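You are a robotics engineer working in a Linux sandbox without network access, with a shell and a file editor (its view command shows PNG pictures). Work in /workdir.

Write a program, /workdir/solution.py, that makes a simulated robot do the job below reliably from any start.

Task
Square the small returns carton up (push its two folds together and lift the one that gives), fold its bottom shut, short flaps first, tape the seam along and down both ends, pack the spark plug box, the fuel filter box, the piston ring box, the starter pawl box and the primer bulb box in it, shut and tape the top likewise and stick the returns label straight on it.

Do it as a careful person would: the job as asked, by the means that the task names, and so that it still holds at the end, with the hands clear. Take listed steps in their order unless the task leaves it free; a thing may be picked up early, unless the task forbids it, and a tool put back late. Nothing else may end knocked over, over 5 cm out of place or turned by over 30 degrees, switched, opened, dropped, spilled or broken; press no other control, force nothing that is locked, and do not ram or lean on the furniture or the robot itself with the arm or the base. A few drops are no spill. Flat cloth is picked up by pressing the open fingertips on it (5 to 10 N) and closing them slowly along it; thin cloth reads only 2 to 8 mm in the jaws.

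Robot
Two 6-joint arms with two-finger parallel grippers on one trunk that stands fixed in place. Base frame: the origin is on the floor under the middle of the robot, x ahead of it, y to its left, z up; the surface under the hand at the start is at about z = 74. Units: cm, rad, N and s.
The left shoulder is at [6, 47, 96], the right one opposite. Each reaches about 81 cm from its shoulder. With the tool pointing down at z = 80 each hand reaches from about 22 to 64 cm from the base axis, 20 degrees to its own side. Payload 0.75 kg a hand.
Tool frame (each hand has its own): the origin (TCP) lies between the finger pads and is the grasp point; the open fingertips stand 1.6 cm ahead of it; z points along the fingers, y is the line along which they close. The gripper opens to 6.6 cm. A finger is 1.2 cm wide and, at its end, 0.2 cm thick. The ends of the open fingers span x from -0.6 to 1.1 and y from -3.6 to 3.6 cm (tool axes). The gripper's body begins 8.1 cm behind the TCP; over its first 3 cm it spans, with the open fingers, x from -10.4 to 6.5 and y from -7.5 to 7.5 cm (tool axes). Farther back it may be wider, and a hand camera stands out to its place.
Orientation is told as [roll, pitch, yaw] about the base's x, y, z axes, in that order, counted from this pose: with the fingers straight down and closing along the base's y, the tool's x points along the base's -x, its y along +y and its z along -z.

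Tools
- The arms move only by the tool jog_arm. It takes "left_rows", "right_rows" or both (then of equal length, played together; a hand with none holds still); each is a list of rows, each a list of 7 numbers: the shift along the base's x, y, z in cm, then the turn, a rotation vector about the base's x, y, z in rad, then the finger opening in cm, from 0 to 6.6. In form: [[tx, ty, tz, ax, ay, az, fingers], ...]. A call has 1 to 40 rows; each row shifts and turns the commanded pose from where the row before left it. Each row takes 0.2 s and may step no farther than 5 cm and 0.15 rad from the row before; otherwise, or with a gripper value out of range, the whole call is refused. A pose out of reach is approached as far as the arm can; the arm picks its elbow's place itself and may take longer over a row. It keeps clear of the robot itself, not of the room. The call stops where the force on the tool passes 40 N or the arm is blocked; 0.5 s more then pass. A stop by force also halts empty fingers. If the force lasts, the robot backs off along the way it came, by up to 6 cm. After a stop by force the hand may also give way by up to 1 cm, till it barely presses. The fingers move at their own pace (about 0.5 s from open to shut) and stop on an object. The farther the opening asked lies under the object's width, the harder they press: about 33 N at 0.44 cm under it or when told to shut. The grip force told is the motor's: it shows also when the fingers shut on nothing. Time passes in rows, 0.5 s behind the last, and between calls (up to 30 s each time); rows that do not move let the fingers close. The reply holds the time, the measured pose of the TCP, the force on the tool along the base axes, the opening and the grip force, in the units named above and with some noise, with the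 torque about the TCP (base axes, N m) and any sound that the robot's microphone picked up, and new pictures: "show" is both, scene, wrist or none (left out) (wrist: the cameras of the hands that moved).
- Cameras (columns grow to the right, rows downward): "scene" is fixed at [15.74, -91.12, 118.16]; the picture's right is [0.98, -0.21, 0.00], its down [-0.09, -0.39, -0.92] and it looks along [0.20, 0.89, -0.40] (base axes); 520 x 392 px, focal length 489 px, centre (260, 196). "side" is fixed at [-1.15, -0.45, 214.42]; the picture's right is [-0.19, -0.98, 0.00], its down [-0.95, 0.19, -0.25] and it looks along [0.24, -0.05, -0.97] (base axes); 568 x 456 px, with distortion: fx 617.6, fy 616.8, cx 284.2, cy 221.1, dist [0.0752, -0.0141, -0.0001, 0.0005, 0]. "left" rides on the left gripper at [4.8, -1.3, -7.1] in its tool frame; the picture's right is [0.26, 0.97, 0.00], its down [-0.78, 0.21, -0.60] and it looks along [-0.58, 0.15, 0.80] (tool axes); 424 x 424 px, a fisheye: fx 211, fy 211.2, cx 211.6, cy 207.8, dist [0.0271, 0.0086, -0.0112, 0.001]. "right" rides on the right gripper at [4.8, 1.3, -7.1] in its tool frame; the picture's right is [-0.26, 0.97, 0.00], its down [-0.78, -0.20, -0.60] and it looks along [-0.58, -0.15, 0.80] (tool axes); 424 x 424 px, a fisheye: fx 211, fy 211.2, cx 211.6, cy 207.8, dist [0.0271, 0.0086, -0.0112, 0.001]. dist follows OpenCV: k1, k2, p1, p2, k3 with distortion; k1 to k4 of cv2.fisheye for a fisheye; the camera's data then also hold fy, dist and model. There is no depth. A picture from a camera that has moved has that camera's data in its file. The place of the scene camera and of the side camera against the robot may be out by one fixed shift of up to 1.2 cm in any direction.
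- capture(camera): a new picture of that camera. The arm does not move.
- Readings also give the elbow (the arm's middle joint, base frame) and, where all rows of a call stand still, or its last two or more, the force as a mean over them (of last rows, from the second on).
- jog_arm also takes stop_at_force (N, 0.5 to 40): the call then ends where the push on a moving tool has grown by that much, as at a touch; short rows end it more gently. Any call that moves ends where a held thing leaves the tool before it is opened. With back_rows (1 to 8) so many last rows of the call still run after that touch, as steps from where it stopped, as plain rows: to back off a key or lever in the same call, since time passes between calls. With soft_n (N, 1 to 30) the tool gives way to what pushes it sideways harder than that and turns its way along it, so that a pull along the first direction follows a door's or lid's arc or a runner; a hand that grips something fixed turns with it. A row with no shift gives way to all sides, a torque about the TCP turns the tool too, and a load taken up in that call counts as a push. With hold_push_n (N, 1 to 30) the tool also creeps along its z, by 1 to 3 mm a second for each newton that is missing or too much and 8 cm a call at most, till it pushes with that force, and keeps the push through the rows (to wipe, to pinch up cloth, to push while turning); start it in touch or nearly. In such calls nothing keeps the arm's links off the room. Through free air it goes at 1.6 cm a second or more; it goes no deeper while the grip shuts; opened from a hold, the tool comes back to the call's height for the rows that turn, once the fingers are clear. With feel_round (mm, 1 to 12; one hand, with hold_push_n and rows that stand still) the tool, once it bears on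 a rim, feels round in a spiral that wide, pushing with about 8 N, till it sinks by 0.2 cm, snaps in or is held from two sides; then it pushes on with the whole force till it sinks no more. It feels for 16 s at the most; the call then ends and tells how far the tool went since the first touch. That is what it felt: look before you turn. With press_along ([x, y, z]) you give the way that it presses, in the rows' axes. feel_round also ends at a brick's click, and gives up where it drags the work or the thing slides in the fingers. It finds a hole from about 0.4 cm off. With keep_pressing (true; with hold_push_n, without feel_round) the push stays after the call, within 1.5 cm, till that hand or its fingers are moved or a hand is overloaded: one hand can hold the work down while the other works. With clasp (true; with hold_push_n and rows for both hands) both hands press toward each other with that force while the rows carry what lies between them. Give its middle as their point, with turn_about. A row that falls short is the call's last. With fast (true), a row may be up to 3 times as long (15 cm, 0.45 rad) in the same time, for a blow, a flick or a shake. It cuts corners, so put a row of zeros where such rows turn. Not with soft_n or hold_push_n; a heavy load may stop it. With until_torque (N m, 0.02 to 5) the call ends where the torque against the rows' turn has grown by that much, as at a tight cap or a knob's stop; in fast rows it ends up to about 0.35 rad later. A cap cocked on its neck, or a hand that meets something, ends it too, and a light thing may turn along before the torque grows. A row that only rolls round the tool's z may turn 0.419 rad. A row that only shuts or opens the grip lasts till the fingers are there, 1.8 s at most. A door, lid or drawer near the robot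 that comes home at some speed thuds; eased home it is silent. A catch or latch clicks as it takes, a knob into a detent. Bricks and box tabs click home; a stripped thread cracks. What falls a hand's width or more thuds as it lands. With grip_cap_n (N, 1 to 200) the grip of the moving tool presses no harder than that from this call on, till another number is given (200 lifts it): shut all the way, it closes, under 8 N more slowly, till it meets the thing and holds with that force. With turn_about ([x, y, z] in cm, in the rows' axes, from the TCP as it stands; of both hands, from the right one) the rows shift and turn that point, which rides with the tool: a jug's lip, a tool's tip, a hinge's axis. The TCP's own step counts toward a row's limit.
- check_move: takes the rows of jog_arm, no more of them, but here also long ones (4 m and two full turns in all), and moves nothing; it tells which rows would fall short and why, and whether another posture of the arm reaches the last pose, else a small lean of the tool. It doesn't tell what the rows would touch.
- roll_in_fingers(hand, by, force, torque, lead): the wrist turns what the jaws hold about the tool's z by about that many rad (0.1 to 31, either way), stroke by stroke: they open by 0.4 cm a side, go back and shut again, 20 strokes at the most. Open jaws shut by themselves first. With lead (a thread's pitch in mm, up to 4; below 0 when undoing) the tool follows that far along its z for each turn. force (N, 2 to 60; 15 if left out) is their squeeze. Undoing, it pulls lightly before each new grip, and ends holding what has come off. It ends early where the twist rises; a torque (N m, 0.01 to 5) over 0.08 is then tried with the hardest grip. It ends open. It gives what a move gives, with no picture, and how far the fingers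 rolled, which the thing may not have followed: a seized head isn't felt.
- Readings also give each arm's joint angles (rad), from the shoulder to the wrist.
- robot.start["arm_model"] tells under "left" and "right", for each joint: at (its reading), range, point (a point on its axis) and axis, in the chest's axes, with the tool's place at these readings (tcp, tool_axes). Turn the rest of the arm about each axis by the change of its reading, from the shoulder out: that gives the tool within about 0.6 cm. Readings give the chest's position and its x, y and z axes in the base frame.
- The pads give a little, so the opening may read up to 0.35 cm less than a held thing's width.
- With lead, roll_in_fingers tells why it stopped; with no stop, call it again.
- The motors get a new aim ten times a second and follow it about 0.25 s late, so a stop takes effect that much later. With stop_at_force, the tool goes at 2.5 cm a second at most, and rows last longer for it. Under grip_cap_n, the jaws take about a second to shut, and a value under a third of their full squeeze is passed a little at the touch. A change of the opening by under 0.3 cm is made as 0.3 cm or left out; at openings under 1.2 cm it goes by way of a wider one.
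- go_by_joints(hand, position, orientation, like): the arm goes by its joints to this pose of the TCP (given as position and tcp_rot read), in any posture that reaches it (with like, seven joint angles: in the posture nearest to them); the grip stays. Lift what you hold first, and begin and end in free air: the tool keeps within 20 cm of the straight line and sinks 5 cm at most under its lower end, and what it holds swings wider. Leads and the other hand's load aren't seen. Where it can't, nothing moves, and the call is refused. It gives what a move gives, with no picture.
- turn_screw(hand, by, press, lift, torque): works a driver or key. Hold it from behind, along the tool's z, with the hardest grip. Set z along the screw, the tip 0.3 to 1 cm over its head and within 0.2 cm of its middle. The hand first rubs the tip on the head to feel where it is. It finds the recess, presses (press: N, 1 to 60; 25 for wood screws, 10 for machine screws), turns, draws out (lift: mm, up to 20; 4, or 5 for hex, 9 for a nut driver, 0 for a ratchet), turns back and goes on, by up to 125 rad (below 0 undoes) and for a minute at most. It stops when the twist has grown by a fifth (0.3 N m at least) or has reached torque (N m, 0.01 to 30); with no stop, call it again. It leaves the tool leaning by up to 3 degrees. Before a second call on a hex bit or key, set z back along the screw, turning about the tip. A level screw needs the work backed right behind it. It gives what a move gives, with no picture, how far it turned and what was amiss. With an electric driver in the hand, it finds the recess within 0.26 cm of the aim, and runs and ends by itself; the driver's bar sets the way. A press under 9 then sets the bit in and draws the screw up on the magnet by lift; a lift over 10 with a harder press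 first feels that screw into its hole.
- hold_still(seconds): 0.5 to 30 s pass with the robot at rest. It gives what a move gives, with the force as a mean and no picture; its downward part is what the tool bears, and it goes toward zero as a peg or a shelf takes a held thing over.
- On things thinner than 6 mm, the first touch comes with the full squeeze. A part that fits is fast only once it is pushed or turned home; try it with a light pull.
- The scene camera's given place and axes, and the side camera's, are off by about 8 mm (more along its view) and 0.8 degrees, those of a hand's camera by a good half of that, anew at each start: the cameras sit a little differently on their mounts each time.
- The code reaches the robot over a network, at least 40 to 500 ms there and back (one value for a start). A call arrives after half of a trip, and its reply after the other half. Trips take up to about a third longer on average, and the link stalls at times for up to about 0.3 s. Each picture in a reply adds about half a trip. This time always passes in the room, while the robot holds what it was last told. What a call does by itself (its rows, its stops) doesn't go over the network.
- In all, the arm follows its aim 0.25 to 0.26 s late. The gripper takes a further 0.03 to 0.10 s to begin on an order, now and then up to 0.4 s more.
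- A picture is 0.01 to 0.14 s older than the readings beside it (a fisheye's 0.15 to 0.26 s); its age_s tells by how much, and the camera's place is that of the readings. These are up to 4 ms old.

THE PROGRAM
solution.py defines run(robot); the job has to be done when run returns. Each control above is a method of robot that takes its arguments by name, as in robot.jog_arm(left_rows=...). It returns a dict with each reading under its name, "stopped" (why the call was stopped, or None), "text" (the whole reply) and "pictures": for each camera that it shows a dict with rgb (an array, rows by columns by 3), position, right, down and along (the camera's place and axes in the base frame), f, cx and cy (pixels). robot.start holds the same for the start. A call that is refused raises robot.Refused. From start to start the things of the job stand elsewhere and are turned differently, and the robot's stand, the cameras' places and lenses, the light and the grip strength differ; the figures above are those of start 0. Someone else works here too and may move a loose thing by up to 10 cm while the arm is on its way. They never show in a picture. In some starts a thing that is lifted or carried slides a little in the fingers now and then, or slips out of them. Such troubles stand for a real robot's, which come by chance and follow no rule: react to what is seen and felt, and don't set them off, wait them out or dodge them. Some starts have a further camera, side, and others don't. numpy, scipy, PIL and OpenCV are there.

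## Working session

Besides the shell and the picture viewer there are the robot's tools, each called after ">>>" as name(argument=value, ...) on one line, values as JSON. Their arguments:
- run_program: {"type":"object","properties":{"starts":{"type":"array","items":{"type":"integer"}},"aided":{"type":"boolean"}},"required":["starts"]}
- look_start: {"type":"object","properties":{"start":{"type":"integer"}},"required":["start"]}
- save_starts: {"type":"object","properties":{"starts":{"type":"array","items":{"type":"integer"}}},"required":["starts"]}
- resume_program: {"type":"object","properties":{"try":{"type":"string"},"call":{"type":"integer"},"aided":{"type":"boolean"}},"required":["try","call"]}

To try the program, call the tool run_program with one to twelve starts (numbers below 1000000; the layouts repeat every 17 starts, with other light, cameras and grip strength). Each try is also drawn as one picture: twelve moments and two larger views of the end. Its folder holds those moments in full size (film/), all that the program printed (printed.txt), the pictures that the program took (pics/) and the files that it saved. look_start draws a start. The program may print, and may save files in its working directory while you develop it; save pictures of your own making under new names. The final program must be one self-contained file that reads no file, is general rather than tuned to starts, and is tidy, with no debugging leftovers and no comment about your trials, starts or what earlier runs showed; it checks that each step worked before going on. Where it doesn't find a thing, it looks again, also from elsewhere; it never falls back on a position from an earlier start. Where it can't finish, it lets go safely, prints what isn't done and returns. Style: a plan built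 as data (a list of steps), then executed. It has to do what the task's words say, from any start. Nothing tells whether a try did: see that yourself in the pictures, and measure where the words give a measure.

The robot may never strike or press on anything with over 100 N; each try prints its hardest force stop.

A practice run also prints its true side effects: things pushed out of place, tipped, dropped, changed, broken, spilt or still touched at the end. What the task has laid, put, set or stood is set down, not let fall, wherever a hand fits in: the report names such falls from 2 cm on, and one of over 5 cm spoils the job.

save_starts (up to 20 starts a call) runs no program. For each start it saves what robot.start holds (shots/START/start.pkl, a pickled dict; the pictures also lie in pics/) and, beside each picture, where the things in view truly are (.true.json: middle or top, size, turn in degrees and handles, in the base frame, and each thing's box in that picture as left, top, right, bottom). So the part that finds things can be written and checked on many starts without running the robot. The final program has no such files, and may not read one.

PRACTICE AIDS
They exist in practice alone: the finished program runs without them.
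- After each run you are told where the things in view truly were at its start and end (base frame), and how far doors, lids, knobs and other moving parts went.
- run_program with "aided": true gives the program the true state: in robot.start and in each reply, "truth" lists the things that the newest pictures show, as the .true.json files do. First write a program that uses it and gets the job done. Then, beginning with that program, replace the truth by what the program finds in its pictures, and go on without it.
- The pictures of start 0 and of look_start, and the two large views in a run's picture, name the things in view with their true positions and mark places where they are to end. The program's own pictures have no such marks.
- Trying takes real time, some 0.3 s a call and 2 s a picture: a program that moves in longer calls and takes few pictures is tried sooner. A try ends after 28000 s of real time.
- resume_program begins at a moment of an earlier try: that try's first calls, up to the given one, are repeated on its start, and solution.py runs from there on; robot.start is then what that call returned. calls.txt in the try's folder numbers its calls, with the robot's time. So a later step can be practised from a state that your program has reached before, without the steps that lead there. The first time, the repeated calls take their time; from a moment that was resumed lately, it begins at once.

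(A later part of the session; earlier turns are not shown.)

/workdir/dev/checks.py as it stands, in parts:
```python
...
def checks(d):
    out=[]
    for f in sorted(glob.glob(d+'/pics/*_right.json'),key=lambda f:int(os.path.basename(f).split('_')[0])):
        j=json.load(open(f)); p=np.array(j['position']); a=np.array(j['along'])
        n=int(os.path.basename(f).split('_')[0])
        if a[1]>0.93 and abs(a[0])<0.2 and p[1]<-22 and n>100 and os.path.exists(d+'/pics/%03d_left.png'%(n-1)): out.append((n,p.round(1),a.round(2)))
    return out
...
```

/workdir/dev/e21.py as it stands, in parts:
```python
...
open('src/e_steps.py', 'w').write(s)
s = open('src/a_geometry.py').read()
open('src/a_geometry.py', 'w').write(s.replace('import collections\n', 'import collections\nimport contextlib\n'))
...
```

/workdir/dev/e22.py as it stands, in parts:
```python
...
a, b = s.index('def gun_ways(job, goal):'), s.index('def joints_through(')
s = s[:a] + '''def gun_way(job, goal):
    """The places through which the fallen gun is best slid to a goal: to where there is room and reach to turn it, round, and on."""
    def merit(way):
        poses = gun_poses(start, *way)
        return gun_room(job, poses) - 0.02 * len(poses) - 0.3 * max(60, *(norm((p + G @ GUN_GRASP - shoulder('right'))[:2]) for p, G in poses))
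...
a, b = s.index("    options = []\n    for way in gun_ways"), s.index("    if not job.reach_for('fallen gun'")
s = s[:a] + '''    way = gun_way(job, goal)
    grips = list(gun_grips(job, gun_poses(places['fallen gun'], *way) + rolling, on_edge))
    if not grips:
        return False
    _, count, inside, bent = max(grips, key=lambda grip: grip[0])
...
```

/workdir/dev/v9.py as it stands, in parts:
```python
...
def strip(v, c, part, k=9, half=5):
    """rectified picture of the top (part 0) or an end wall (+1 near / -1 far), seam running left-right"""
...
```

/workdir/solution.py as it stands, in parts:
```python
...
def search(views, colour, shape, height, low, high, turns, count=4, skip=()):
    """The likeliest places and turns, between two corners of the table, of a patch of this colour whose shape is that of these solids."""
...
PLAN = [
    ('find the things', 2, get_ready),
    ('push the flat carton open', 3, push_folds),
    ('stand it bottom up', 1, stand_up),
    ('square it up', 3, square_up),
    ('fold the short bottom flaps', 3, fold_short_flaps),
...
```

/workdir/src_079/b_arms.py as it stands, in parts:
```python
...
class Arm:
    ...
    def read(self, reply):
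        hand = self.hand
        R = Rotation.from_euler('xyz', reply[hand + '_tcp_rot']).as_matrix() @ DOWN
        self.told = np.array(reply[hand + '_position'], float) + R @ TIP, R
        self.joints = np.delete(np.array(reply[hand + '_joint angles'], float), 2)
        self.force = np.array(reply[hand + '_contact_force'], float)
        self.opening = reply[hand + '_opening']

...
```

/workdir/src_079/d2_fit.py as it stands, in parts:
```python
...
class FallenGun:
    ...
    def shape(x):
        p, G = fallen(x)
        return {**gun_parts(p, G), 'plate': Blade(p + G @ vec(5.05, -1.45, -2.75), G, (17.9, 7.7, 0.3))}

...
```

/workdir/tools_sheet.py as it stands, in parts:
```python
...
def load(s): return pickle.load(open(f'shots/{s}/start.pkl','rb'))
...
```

```bash
cd /workdir; cat dev/checks.py; cat mont.py | head -30; ls runs/079_start128 runs/079_start128/film; ls runs/079_start128/pics | wc -l; head -c 400 runs/079_start128/calls.txt
```

```text
import glob,json,sys,numpy as np,cv2,os
def checks(d):
    out=[]
    for f in sorted(glob.glob(d+'/pics/*_right.json'),key=lambda f:int(os.path.basename(f).split('_')[0])):
        j=json.load(open(f)); p=np.array(j['position']); a=np.array(j['along'])
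        n=int(os.path.basename(f).split('_')[0])
        if a[1]>0.93 and abs(a[0])<0.2 and p[1]<-22 and n>100 and os.path.exists(d+'/pics/%03d_left.png'%(n-1)): out.append((n,p.round(1),a.round(2)))
    return out
if __name__=='__main__':
    for c in checks(glob.glob('/workdir/runs/'+sys.argv[1])[0]): print(c)
import sys,cv2,numpy as np,glob,os
# usage: mont.py run scale cols item...   item = name[:x0,y0,x1,y1]; name like 006_scene or glob; -> view/a.png
run,sc,cols=sys.argv[1],float(sys.argv[2]),int(sys.argv[3])
d=glob.glob(f"/workdir/runs/{int(run.split(chr(95))[0]):03d}_"+("start"+run.split(chr(95))[1] if chr(95) in run else "*"))[0]
ims=[]
for it in sys.argv[4:]:
    crop=None;sl=None
    if ':' in it: it,c=it.split(':'); crop=list(map(int,c.split(',')))
    if '@' in it: it,sl=it.split('@')
    fs=sorted(glob.glob(it+'.png' if it.startswith('/') else f'{d}/{it}.png' if '/' in it else f'{d}/pics/{it}.png'))
    if sl: fs=eval('fs['+sl.replace('~',':')+']'); fs=[fs] if isinstance(fs,str) else fs
    if not fs: print('missing',it)
    for f in fs:
        im=cv2.imread(f)
        if crop: im=im[crop[1]:crop[3],crop[0]:crop[2]]
        im=cv2.resize(im,None,fx=sc,fy=sc,interpolation=cv2.INTER_CUBIC if sc>1 else cv2.INTER_AREA)
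        cv2.putText(im,f.split('/')[-1][:-4],(3,14),0,0.5,(0,255,255),1)
        ims.append(im)
H=max(i.shape[0] for i in ims);W=max(i.shape[1] for i in ims)
rows=(len(ims)+cols-1)//cols
M=np.zeros((H*rows,W*min(cols,len(ims)),3),np.uint8)
for k,i in enumerate(ims): M[k//cols*H:k//cols*H+i.shape[0],k%cols*W:k%cols*W+i.shape[1]]=i
cv2.imwrite('/workdir/view/a.png',M); print(M.shape)
runs/079_start128:
calls.txt
film
film.png
pics
printed.txt
solution.py

runs/079_start128/film:
00_0s.png
01_51s.png
02_89s.png
03_166s.png
04_234s.png
05_376s.png
06_467s.png
07_649s.png
08_803s.png
09_1134s.png
10_1331s.png
11_1482s.png
346
1 2.8 s jog_arm
2 3.0 s capture
3 3.2 s capture
4 9.0 s jog_arm
5 9.2 s capture
6 9.4 s capture
7 13.4 s jog_arm
8 13.6 s capture
9 13.9 s capture
10 17.3 s jog_arm
11 18.6 s go_by_joints
12 20.0 s go_by_joints
13 23.7 s jog_arm
14 23.9 s capture
15 24.1 s capture
16 33.0 s jog_arm
17 37.5 s jog_arm
18 37.6 s capture
19 37.9 s capture
20 43.1 s jog_arm
21 43.2 s capture
22 43.5 s capture
23 45.1 s
```

```bash
cd /workdir && cat > dev/ends.py <<'EOF'
"""last seam check of bottom and top (both cameras) and the end, one row a start: python dev/ends.py RUN start..."""
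import sys; sys.path.insert(0, 'dev')
from checks import *
rows = []
for s in sys.argv[2:]:
    d = '/workdir/runs/%s_start%s' % (sys.argv[1], s); cs = checks(d); ns = [c[0] for c in cs]
    gap = int(np.argmax(np.diff(ns))); ims = []
    for n in (ns[gap], ns[-1]):
        for f in ('%03d_right' % n, '%03d_left' % (n - 1)):
            im = cv2.imread(d + '/pics/%s.png' % f)[70:330, 60:364]; cv2.putText(im, s + ' ' + f, (3, 14), 0, 0.5, (0, 255, 255), 1); ims.append(im)
    rows.append(np.hstack(ims)); print(s, ns)
M = np.vstack(rows); cv2.imwrite('/workdir/view/a.png', M); print(M.shape)
EOF
python dev/ends.py 079 123 124 125 126 127 128; python -c "
import cv2; print(cv2.imread('/workdir/runs/079_start128/film.png').shape, cv2.imread('/workdir/runs/079_start128/film/11_1482s.png').shape)"
```

```text
123 [214, 325, 594, 699]
124 [226, 335, 633, 742, 758]
125 [215, 326, 592, 698]
126 [217, 311, 608, 714]
127 [211, 320, 604, 713]
128 [214, 323, 598, 698]
(1560, 1216, 3)
(1000, 1280, 3) (400, 640, 3)
```

View /workdir/view/a.png

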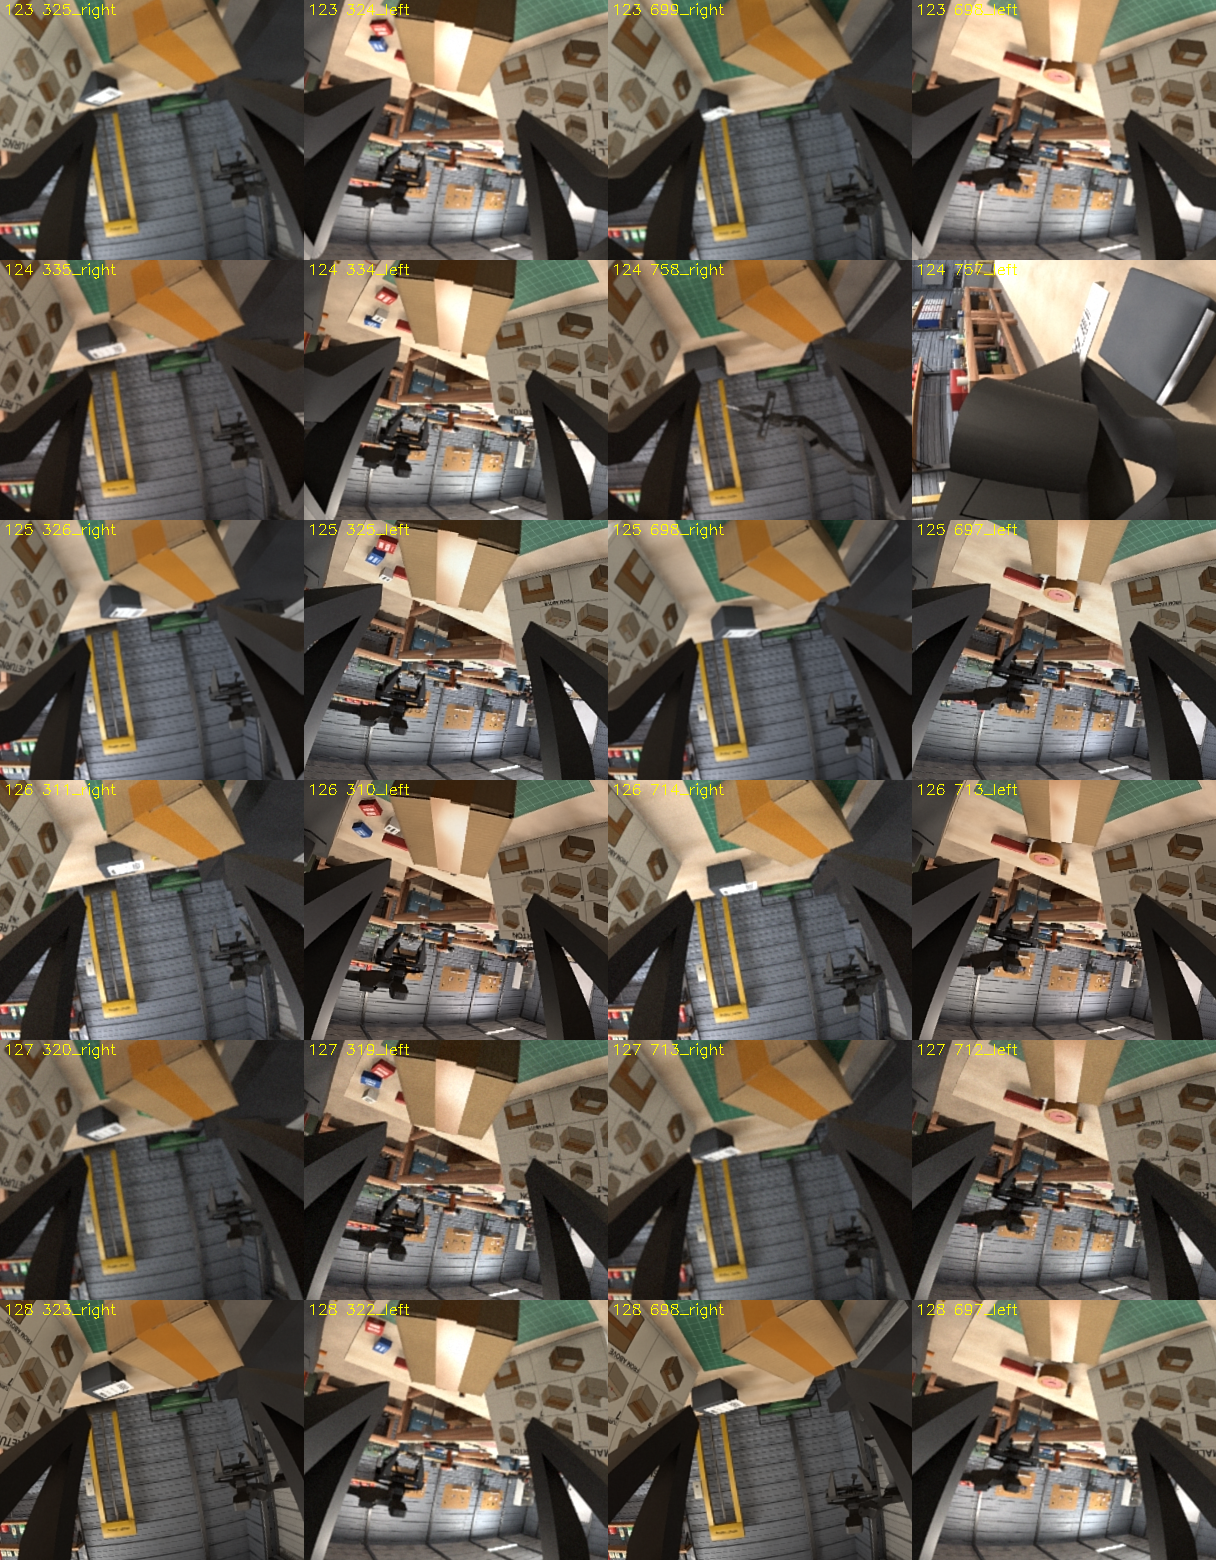

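```bash
cd /workdir && python - <<'EOF'
s = open('dev/ends.py').read()
s = s.replace("[70:330, 60:364];", "[0:170, 120:330][::-1, ::-1].copy(); im = (255 * (im / 255) ** 0.7).astype(np.uint8);").replace("s + ' ' + f,", "s + ' ' + f[:5],")
s = s.replace("for n in (ns[gap], ns[-1]):", "for n in (ns[gap], ns[-1] if ns[-1] - ns[-2] > 40 else ns[-2]):")
open('dev/ends.py', 'w').write(s)
EOF
python dev/ends.py 079 123 124 125 126 127 128 >/dev/null; cp view/a.png view/b.png; python dev/ends.py 079 129 130 131 132 133 134; python -c "
import cv2, numpy as np; cv2.imwrite('/workdir/view/a.png', np.hstack([cv2.imread('/workdir/view/b.png'), cv2.imread('/workdir/view/a.png')]))"
```

```text
129 [221, 325, 631, 739]
130 [226, 341, 672, 780]
131 [215, 321, 606, 710]
132 [220, 330, 618, 722]
133 [210, 322, 616, 758, 772]
134 [225, 334, 615, 721, 738]
(1020, 840, 3)
```

View /workdir/view/a.png

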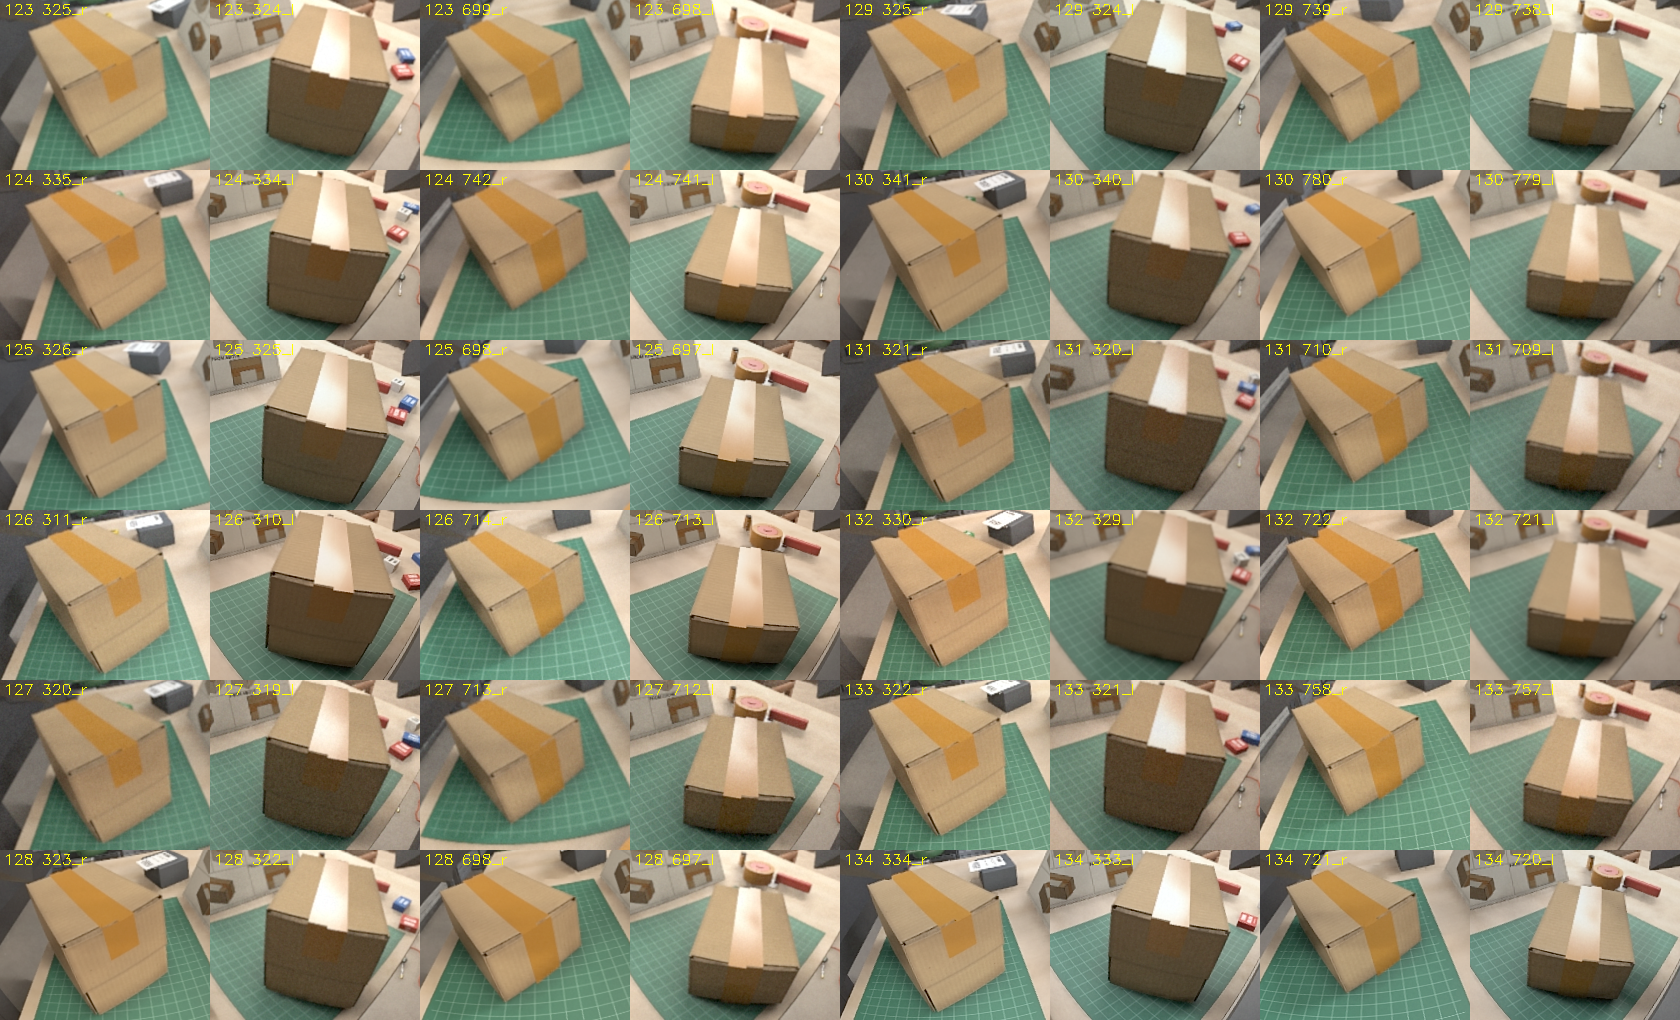

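```bash
cd /workdir && python - <<'EOF'
import cv2, numpy as np, glob, os, json
rows = []
for s, lo, hi in ((128, 330, 598), (130, 345, 672), (133, 330, 616)):
    d = 'runs/079_start%d' % s; fs = []
    for f in sorted(glob.glob(d + '/pics/*_right.json'), key=lambda f: int(os.path.basename(f).split('_')[0])):
        n = int(os.path.basename(f).split('_')[0]); j = json.load(open(f)); p = np.array(j['position'])
        if lo < n < hi and abs(p[1]) < 16 and p[2] < 112: fs.append((n, f))
    print(s, [n for n, _ in fs])
    rows.append([cv2.imread(f[:-5] + '.png')[20:300, 70:350][::-1, ::-1].copy() for n, f in fs[-1:]][0])
top = np.hstack(rows)
ends = []
for s in range(123, 135):
    im = cv2.imread(sorted(glob.glob('runs/079_start%d/film/11_*.png' % s))[0]); im = cv2.resize(im, (400, 250), interpolation=cv2.INTER_AREA); cv2.putText(im, str(s), (3, 14), 0, 0.5, (0, 255, 255), 1); ends.append(im)
M = np.vstack([np.hstack(ends[k:k + 4]) for k in (0, 4, 8)])
top = np.pad(top, ((0, 0), (0, M.shape[1] - top.shape[1]), (0, 0)))
cv2.imwrite('view/a.png', np.vstack([top, M]))
EOF
```

```text
128 [417, 434, 455, 478, 567]
130 [451, 467, 488, 533, 641]
133 [435, 456, 475, 585]
```

View /workdir/view/a.png

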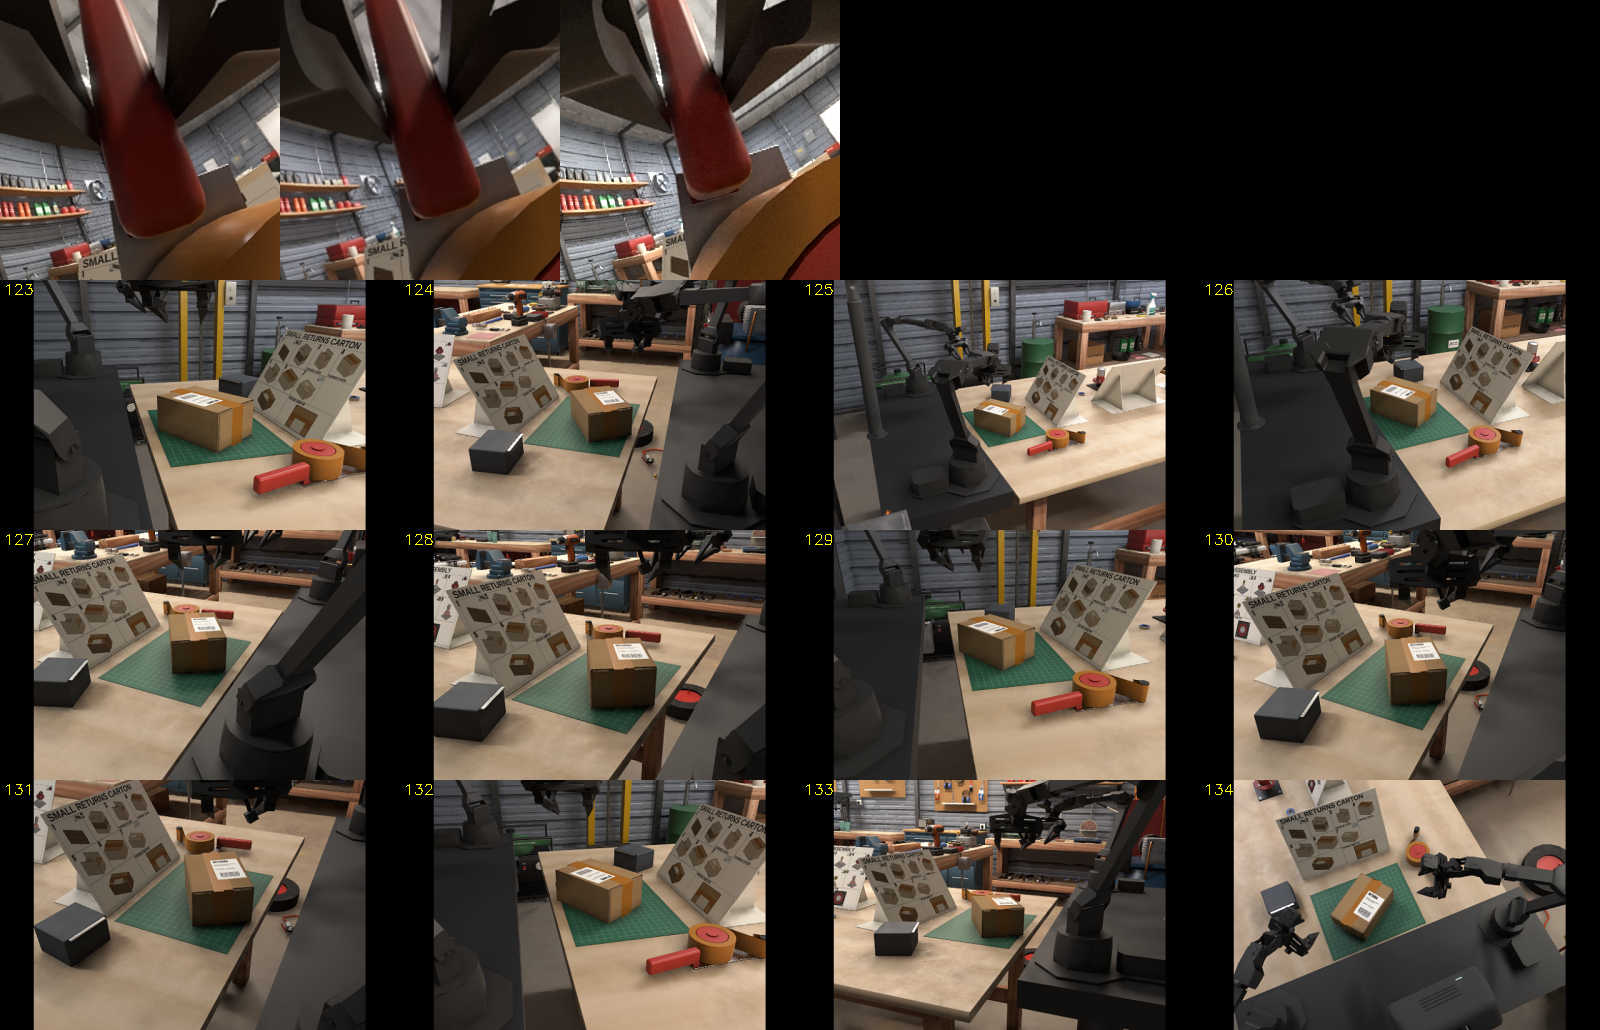

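```bash
cd /workdir && python - <<'EOF'
import cv2, numpy as np
ims = [cv2.imread('runs/079_start%d/pics/%d_right.png' % sn)[0:300, 30:400][::-1, ::-1].copy() for sn in ((128, 478), (130, 533), (133, 475))]
M = np.hstack(ims); cv2.imwrite('view/a.png', (255 * (M / 255) ** 0.7).astype(np.uint8))
EOF
for n in $(seq 476 500); do ls runs/079_start133/pics/${n}_*.png 2>/dev/null; done | tr '\n' ' ' | sed 's/runs.079_start133.pics.//g'
```

```text
477_left.png 478_right.png 487_left.png 488_right.png 496_left.png 497_right.png 
```

View /workdir/view/a.png

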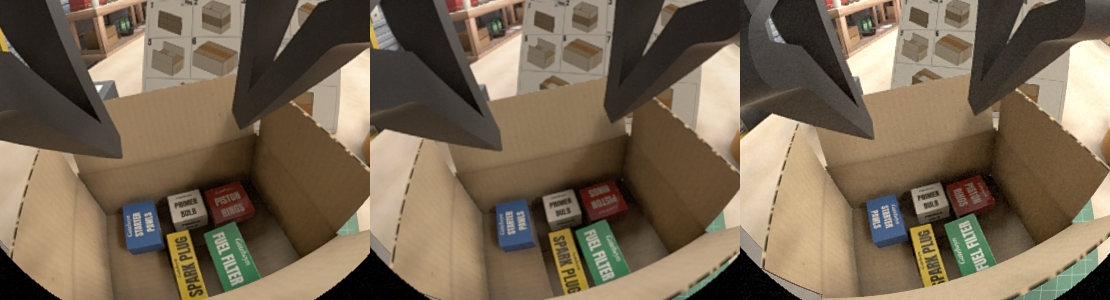

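```bash
cd /workdir; python - <<'EOF'
import cv2, numpy as np, glob, os, json
def seq(s, lo, hi):
    out = []
    for f in sorted(glob.glob('runs/079_start%d/pics/*_right.json' % s), key=lambda f: int(os.path.basename(f).split('_')[0])):
        n = int(os.path.basename(f).split('_')[0]); j = json.load(open(f))
        if lo <= n <= hi: out.append((n, np.round(j['position']).astype(int).tolist()))
    return out
print(seq(130, 488, 533)); print(seq(133, 616, 700))
EOF
```

```text
[(488, [33, -5, 102]), (491, [27, -25, 109]), (493, [36, -24, 92]), (498, [40, -25, 85]), (512, [26, -25, 109]), (515, [36, -24, 92]), (518, [40, -25, 85]), (533, [33, -3, 103])]
[(616, [51, -30, 102]), (626, [26, -25, 109]), (637, [26, -25, 109]), (649, [26, -25, 109]), (653, [57, -37, 98]), (656, [58, -37, 90]), (670, [51, -21, 106]), (687, [45, -15, 103]), (699, [50, -21, 106])]
```

```bash
cd /workdir && sed -n '494,514p' runs/079_start130/calls.txt | tr '\n' ';'; echo; python - <<'EOF'
import cv2, numpy as np, glob, os, json
ns = sorted(int(os.path.basename(f).split('_')[0]) for f in glob.glob('runs/079_start133/pics/*_right.json')); print([n for n in ns if 560 < n < 630])
items = [(130, 498), (130, 512), (130, 518)] + [(133, n) for n in ns if 560 < n < 616][-9:]
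ims = []
for s, n in items:
    im = cv2.resize(cv2.imread('runs/079_start%d/pics/%d_right.png' % (s, n))[::-1, ::-1], (260, 260), interpolation=cv2.INTER_AREA); cv2.putText(im, '%d %d' % (s, n), (3, 14), 0, 0.5, (0, 255, 255), 1); ims.append(im)
ims += [ims[0] * 0] * (-len(ims) % 6)
cv2.imwrite('view/a.png', np.vstack([np.hstack(ims[k:k + 6]) for k in range(0, len(ims), 6)]))
EOF
```

```text
494 1077.4 s hold_still;495 1079.5 s jog_arm;496 1080.9 s jog_arm;497 1084.7 s jog_arm;498 1084.9 s capture;499 1085.3 s capture;500 1089.6 s jog_arm;501 1091.2 s jog_arm;502 1092.3 s jog_arm;503 1093.4 s jog_arm;504 1094.6 s jog_arm;505 1098.7 s jog_arm;506 1102.5 s hold_still;507 1104.6 s jog_arm;508 1106.0 s jog_arm;509 1110.0 s jog_arm;510 1110.2 s capture;511 1110.5 s capture;512 1114.7 s jog_arm;513 1116.3 s jog_arm;514 1117.4 s jog_arm;
[570, 585, 596, 606, 611, 613, 616, 626]
```

View /workdir/view/a.png

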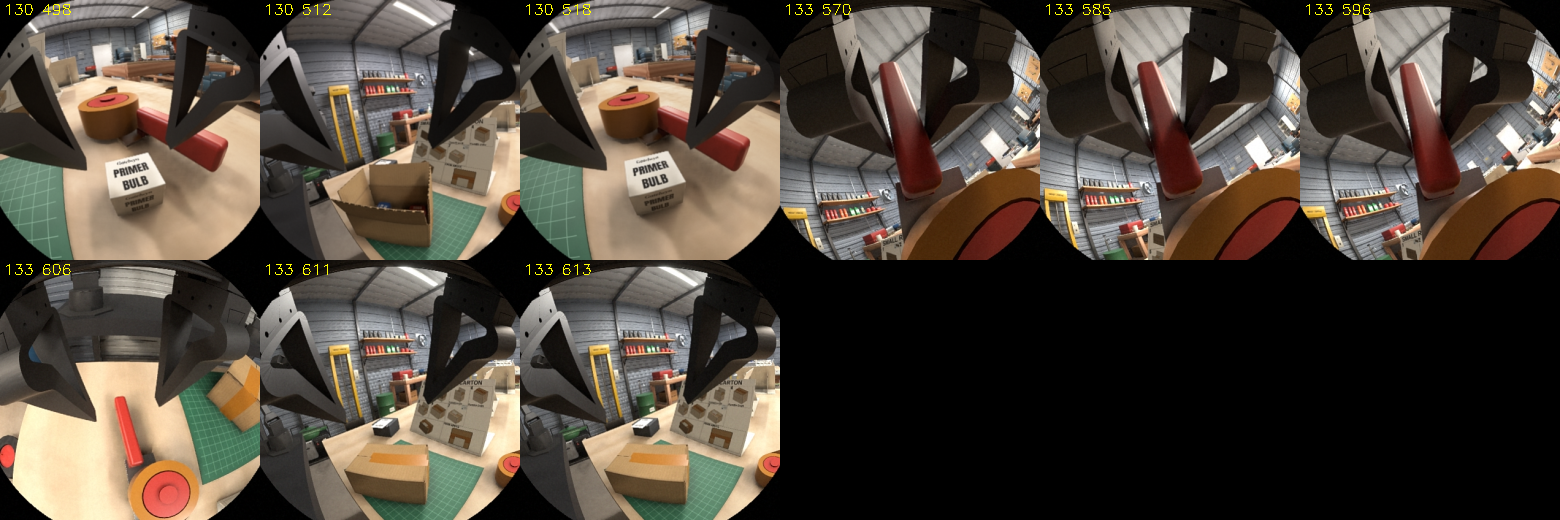

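```bash
cd /workdir && python - <<'EOF'
import cv2, numpy as np, glob, os, json
ns = sorted(int(os.path.basename(f).split('_')[0]) for f in glob.glob('runs/079_start133/pics/*_right.json')); sel = [n for n in ns if 690 < n < 760]; print(sel)
ims = []
for n in sel[:12]:
    im = cv2.resize(cv2.imread('runs/079_start133/pics/%d_right.png' % n)[::-1, ::-1], (230, 230), interpolation=cv2.INTER_AREA); cv2.putText(im, '%d' % n, (3, 14), 0, 0.5, (0, 255, 255), 1); ims.append(im)
ims += [ims[0] * 0] * (-len(ims) % 6)
cv2.imwrite('view/a.png', np.vstack([np.hstack(ims[k:k + 6]) for k in range(0, len(ims), 6)]))
EOF
```

```text
[699, 714, 716, 718, 720, 722, 724, 733, 735, 737, 739, 751, 753, 755, 758]
```

View /workdir/view/a.png

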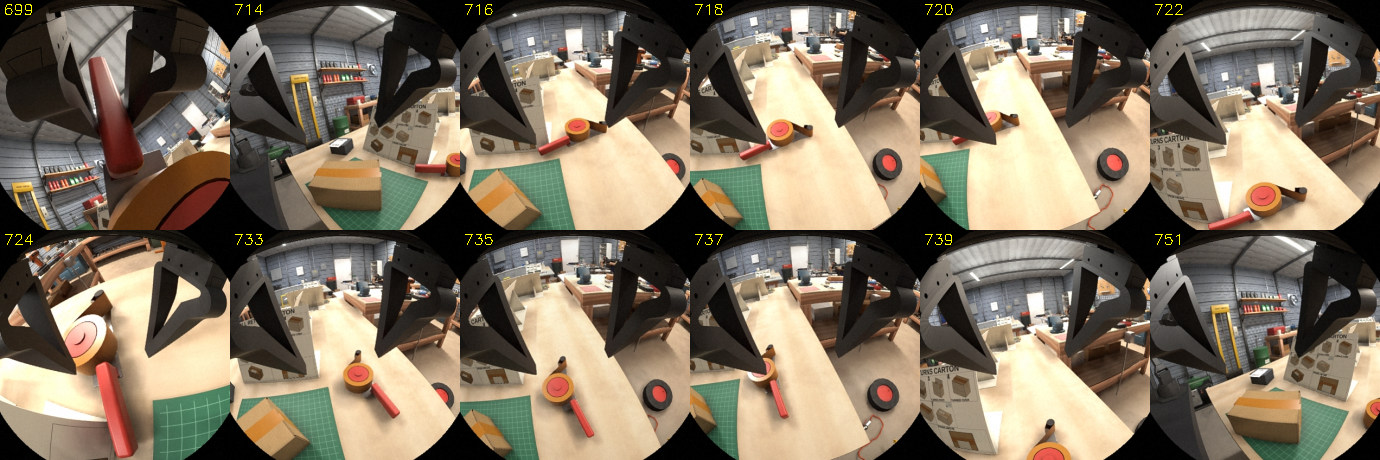

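```bash
cd /workdir && python - <<'EOF'
import ast, re, collections
s = open('solution.py').read(); t = ast.parse(s)
names = collections.Counter(re.findall(r'[A-Za-z_][A-Za-z_0-9]*', s))
defs = [n.name for n in ast.walk(t) if isinstance(n, (ast.FunctionDef, ast.ClassDef))] + [x.id for n in t.body if isinstance(n, ast.Assign) for tg in n.targets for x in ast.walk(tg) if isinstance(x, ast.Name)]
defs += [a.asname or a.name for n in t.body if isinstance(n, (ast.Import, ast.ImportFrom)) for a in n.names]
print('unused:', [d for d in defs if names[d] < 2 and not d.startswith('__')])
print('dupes:', [k for k, v in collections.Counter(n.name for n in t.body if isinstance(n, (ast.FunctionDef, ast.ClassDef))).items() if v > 1])
print([(i + 1, l.strip()[:110]) for i, l in enumerate(s.split('\n')) if re.search(r'open\(|pickle|truth|print\(|\btrial|\bstart \d|\brun \d|TODO|debug', l)])
print(len(s.split('\n')), max(map(len, s.split('\n'))))
EOF
head -12 solution.py; cmp solution.py sol_079.py && echo same
```

```text
unused: ['run', 'least_squares', 'minimize']
dupes: []
[(2347, "print('While letting go: %s.' % trouble)"), (2361, "print('Trying to %s: %s.' % (what, trouble))"), (2370, "print('Not done: %s.' % '; '.join(what for what, *_ in PLAN[k:]))"), (2372, "print('The carton is packed, taped and labelled.')")]
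2375 166
import collections
import contextlib
import copy
import itertools
import math
import re

import cv2
import numpy as np
from scipy.optimize import least_squares, minimize
from scipy.spatial.transform import Rotation

same
```

```bash
cd /workdir && python - <<'EOF'
s = open('src/a_geometry.py').read()
s = s.replace("from scipy.optimize import least_squares, minimize\n", "")
s = '''"""Squares a flat returns carton up, shuts and tapes its bottom, packs five boxes in it, shuts and tapes its top and labels it.

The steps are listed in PLAN, at the end. Lengths are in cm and angles in degrees, but joint angles and rotation vectors in rad.
"""

''' + s
open('src/a_geometry.py', 'w').write(s)
EOF
./mk.sh none 0 0 && sh dry.sh 2 | cut -c1-200; cat src/[a-f]*.py > solution.py && cp solution.py sol_080.py && rm -rf src_080 && cp -r src src_080 && python -c "import solution" && diff sol_079.py solution.py
```

```text
2: open[spark0.6; prime0.6] tape1[ok|.........; ok|ok; lim1.2] over[prime1.3] tape2[ok|.........; ok|ok; lim1.2] END label3 #447 t1147
0a1,5
> """Squares a flat returns carton up, shuts and tapes its bottom, packs five boxes in it, shuts and tapes its top and labels it.
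> 
> The steps are listed in PLAN, at the end. Lengths are in cm and angles in degrees, but joint angles and rotation vectors in rad.
> """
> 
10d14
< from scipy.optimize import least_squares, minimize
```

>>> run_program(starts=[135,136,137,138,139,140,141,142,143,144,145,146])

```text
start 135: the program ran to its end; ended at 1655 s after 746 calls; force stops 0; side effects: none; picture: runs/080_start135/film.png
truly, at the start (base frame, cm): small returns carton middle [39.5, 9.6, 74.4], turned -81.0 degrees; spark plug box middle [33.8, 44.3, 75.3], turned -129.0 degrees; small returns carton inside top [35.1, 8.9, 82.0], turned -81.0 degrees; fuel filter box middle [30.3, 33.6, 75.7], turned 68.0 degrees; piston ring box middle [32.1, -25.6, 75.0], turned -1.0 degrees; starter pawl box middle [32.0, -35.4, 75.2], turned -127.0 degrees; primer bulb box middle [44.3, -21.8, 75.6], turned -61.0 degrees; returns label middle [46.3, 38.0, 81.5], turned -78.0 degrees; small returns carton back bottom flap middle [33.1, -6.6, 75.3], turned to 0.0 degrees (shut 90.0, open 0.0); small returns carton back wall middle [41.9, -5.2, 75.3], turned to 178.0 degrees (shut 90.0, open 0.0); small returns carton back top flap middle [50.6, -3.8, 75.3], turned to 0.0 degrees (shut 90.0, open 0.0); small returns carton front bottom flap middle [30.8, 8.2, 74.4], turned to 0.0 degrees (shut 90.0, open 0.0); small returns carton left bottom flap middle [30.6, 11.7, 75.0], turned to 0.0 degrees (shut 90.0, open 0.0); small returns carton left wall middle [39.0, 13.1, 75.0], turned to 2.0 degrees (shut 90.0, open 0.0); label feeder middle [48.8, 38.5, 77.7], turned -78.0 degrees; small returns carton front top flap middle [48.3, 11.0, 74.4], turned to 0.0 degrees (shut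 90.0, open 0.0)
truly, at the end (base frame, cm): small returns carton middle [46.0, 7.1, 79.4], turned -57.0 degrees; spark plug box middle [43.1, 2.5, 75.8], turned 33.0 degrees; small returns carton inside top [39.6, 2.9, 75.0], turned -57.0 degrees; fuel filter box middle [40.8, 7.0, 76.5], turned -145.0 degrees; piston ring box middle [32.9, 5.5, 75.9], turned 34.0 degrees; starter pawl box middle [40.2, -4.6, 76.1], turned -146.0 degrees; primer bulb box middle [35.6, -0.1, 76.1], turned 123.0 degrees; returns label middle [36.8, 1.0, 84.7], turned -147.0 degrees; small returns carton left top flap middle [35.7, 8.9, 83.9], turned to 93.0 degrees (shut 90.0, open 0.0); small returns carton back top flap middle [36.6, 0.3, 84.5], turned to 90.4 degrees (shut 90.0, open 0.0); small returns carton left wall middle [33.5, 12.0, 79.4], turned to 87.8 degrees (shut 90.0, open 0.0); small returns carton right top flap middle [43.6, -3.6, 84.0], turned to 92.5 degrees (shut 90.0, open 0.0); small returns carton back wall middle [33.4, -1.8, 79.4], turned to 92.2 degrees (shut 90.0, open 0.0); small returns carton front top flap middle [42.8, 5.0, 84.5], turned to 90.3 degrees (shut 90.0, open 0.0); small returns carton right wall middle [45.8, -6.7, 79.4], turned to 87.8 degrees (shut 90.0, open 0.0); small returns carton left bottom flap middle [35.7, 8.9, 74.7], turned to 89.7 degrees (shut 90.0, open 0.0)
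truly, parts that move: small returns carton back bottom flap turns from 90 (shut) to 0 (open) degrees: 0 at the start, -1.5 to 90.5 on the way, 90 at the end; small returns carton back wall turns from 90 (shut) to 0 (open) degrees: 178 at the start, 45 to 178 on the way, 92.2 at the end; small returns carton back top flap turns from 90 (shut) to 0 (open) degrees: 0 at the start, -50.7 to 90.5 on the way, 90.4 at the end; small returns carton front bottom flap turns from 90 (shut) to 0 (open) degrees: 0 at the start, -1.4 to 90.5 on the way, 90 at the end; small returns carton left bottom flap turns from 90 (shut) to 0 (open) degrees: 0 at the start, 0 to 154 on the way, 89.7 at the end; small returns carton left wall turns from 90 (shut) to 0 (open) degrees: 2 at the start, 2 to 135 on the way, 87.8 at the end; small returns carton front top flap turns from 90 (shut) to 0 (open) degrees: 0 at the start, -48.8 to 90.5 on the way, 90.3 at the end; small returns carton left top flap turns from 90 (shut) to 0 (open) degrees: 0 at the start, 0 to 153.3 on the way, 93 at the end
The carton is packed, taped and labelled.

start 136: the program ran to its end; ended at 1535 s after 727 calls; force stops 0; side effects: none; picture: runs/080_start136/film.png
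truly, at the start (base frame, cm): small returns carton middle [45.1, 3.2, 74.4], turned -96.0 degrees; spark plug box middle [31.5, 33.1, 75.3], turned 164.0 degrees; small returns carton inside top [40.7, 3.6, 82.0], turned -96.0 degrees; fuel filter box middle [41.8, 29.2, 75.7], turned -172.0 degrees; piston ring box middle [31.1, -32.0, 75.0], turned -162.0 degrees; starter pawl box middle [32.7, -45.3, 75.2], turned -3.0 degrees; primer bulb box middle [44.4, -26.8, 75.6], turned -94.0 degrees; returns label middle [57.4, 33.2, 81.5], turned -53.0 degrees; small returns carton left bottom flap middle [37.0, 7.5, 75.0], turned to 0.0 degrees (shut 90.0, open 0.0); small returns carton left wall middle [45.4, 6.7, 75.0], turned to 2.0 degrees (shut 90.0, open 0.0); small returns carton front bottom flap middle [36.2, 4.0, 74.4], turned to 0.0 degrees (shut 90.0, open 0.0); small returns carton left top flap middle [53.9, 5.8, 75.0], turned to 0.0 degrees (shut 90.0, open 0.0); label feeder middle [59.5, 34.8, 77.7], turned -53.0 degrees; small returns carton back bottom flap middle [34.8, -10.9, 75.3], turned to 0.0 degrees (shut 90.0, open 0.0); small returns carton front top flap middle [53.9, 2.3, 74.4], turned to 0.0 degrees (shut 90.0, open 0.0); small returns carton back wall middle [43.6, -11.8, 75.3], turned to 178.0 degrees (shut 90.0, open 0.0)
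truly, at the end (base frame, cm): small returns carton middle [45.3, 7.6, 79.4], turned -58.0 degrees; spark plug box middle [42.5, 3.4, 75.8], turned 32.0 degrees; small returns carton inside top [38.8, 3.5, 75.0], turned -58.0 degrees; fuel filter box middle [40.0, 7.5, 76.5], turned -145.0 degrees; piston ring box middle [32.1, 6.2, 75.9], turned 124.0 degrees; starter pawl box middle [39.0, -3.8, 76.1], turned 37.0 degrees; primer bulb box middle [34.6, 1.0, 76.1], turned 122.0 degrees; returns label middle [36.2, 1.6, 84.7], turned -147.0 degrees; small returns carton left top flap middle [35.1, 9.6, 83.9], turned to 92.8 degrees (shut 90.0, open 0.0); small returns carton back top flap middle [35.9, 0.9, 84.5], turned to 90.3 degrees (shut 90.0, open 0.0); small returns carton left wall middle [32.9, 12.7, 79.4], turned to 87.5 degrees (shut 90.0, open 0.0); small returns carton right top flap middle [42.8, -3.0, 84.0], turned to 92.1 degrees (shut 90.0, open 0.0); small returns carton back wall middle [32.6, -1.1, 79.4], turned to 92.5 degrees (shut 90.0, open 0.0); small returns carton front top flap middle [42.0, 5.6, 84.5], turned to 90.3 degrees (shut 90.0, open 0.0); small returns carton right wall middle [44.9, -6.2, 79.4], turned to 87.5 degrees (shut 90.0, open 0.0); small returns carton left bottom flap middle [35.1, 9.6, 74.7], turned to 89.7 degrees (shut 90.0, open 0.0)
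truly, parts that move: small returns carton left bottom flap turns from 90 (shut) to 0 (open) degrees: 0 at the start, 0 to 146.2 on the way, 89.7 at the end; small returns carton left wall turns from 90 (shut) to 0 (open) degrees: 2 at the start, 2 to 131.9 on the way, 87.5 at the end; small returns carton front bottom flap turns from 90 (shut) to 0 (open) degrees: 0 at the start, -1.4 to 90.3 on the way, 90 at the end; small returns carton left top flap turns from 90 (shut) to 0 (open) degrees: 0 at the start, 0 to 153.3 on the way, 92.8 at the end; small returns carton back bottom flap turns from 90 (shut) to 0 (open) degrees: 0 at the start, -1.5 to 90.3 on the way, 90 at the end; small returns carton front top flap turns from 90 (shut) to 0 (open) degrees: 0 at the start, -47 to 90.4 on the way, 90.3 at the end; small returns carton back wall turns from 90 (shut) to 0 (open) degrees: 178 at the start, 48.1 to 178 on the way, 92.5 at the end; small returns carton back top flap turns from 90 (shut) to 0 (open) degrees: 0 at the start, -54.9 to 90.4 on the way, 90.3 at the end
The carton is packed, taped and labelled.

start 137: the program ran to its end; ended at 1449 s after 707 calls; force stops 0; side effects: none; picture: runs/080_start137/film.png
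truly, at the start (base frame, cm): small returns carton middle [41.2, 9.1, 74.4], turned -101.0 degrees; spark plug box middle [42.3, 30.4, 75.4], turned -99.0 degrees; small returns carton inside top [36.8, 9.9, 82.0], turned -101.0 degrees; fuel filter box middle [34.1, 49.3, 75.7], turned 3.0 degrees; piston ring box middle [31.2, -24.3, 75.0], turned 103.0 degrees; starter pawl box middle [35.1, -42.3, 75.2], turned -14.0 degrees; primer bulb box middle [41.1, -24.6, 75.6], turned -73.0 degrees; returns label middle [53.1, 40.4, 81.5], turned -114.0 degrees; label feeder middle [55.5, 39.3, 77.7], turned -114.0 degrees; small returns carton back wall middle [38.2, -5.6, 75.3], turned to 178.0 degrees (shut 90.0, open 0.0); small returns carton back bottom flap middle [29.5, -3.9, 75.3], turned to 0.0 degrees (shut 90.0, open 0.0); small returns carton right wall middle [37.5, -9.1, 74.6], turned to 2.0 degrees (shut 90.0, open 0.0); small returns carton right bottom flap middle [29.2, -7.4, 74.6], turned to -0.0 degrees (shut 90.0, open 0.0); small returns carton back top flap middle [46.9, -7.4, 75.3], turned to 0.0 degrees (shut 90.0, open 0.0); small returns carton right top flap middle [45.9, -10.7, 74.6], turned to -0.0 degrees (shut 90.0, open 0.0); small returns carton left wall middle [41.8, 12.5, 75.0], turned to 2.0 degrees (shut 90.0, open 0.0)
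truly, at the end (base frame, cm): small returns carton middle [45.3, 6.9, 79.4], turned -58.0 degrees; spark plug box middle [41.8, 2.7, 75.8], turned 30.0 degrees; small returns carton inside top [38.8, 2.8, 75.0], turned -58.0 degrees; fuel filter box middle [40.2, 6.9, 76.5], turned -145.0 degrees; piston ring box middle [32.0, 5.6, 75.9], turned 123.0 degrees; starter pawl box middle [39.0, -4.4, 76.1], turned 33.0 degrees; returns label middle [36.5, 0.7, 84.7], turned -147.0 degrees; small returns carton left top flap middle [35.2, 8.9, 83.9], turned to 92.8 degrees (shut 90.0, open 0.0); small returns carton back top flap middle [35.8, 0.3, 84.5], turned to 90.3 degrees (shut 90.0, open 0.0); small returns carton right top flap middle [42.7, -3.8, 84.1], turned to 90.4 degrees (shut 90.0, open 0.0); small returns carton left wall middle [33.0, 12.1, 79.4], turned to 87.6 degrees (shut 90.0, open 0.0); small returns carton back wall middle [32.5, -1.7, 79.4], turned to 92.4 degrees (shut 90.0, open 0.0); small returns carton front top flap middle [42.0, 4.8, 84.5], turned to 90.3 degrees (shut 90.0, open 0.0); small returns carton right wall middle [44.8, -7.0, 79.4], turned to 87.6 degrees (shut 90.0, open 0.0); small returns carton left bottom flap middle [35.2, 8.9, 74.7], turned to 89.7 degrees (shut 90.0, open 0.0); small returns carton back bottom flap middle [35.8, 0.3, 74.4], turned to 90.0 degrees (shut 90.0, open 0.0)
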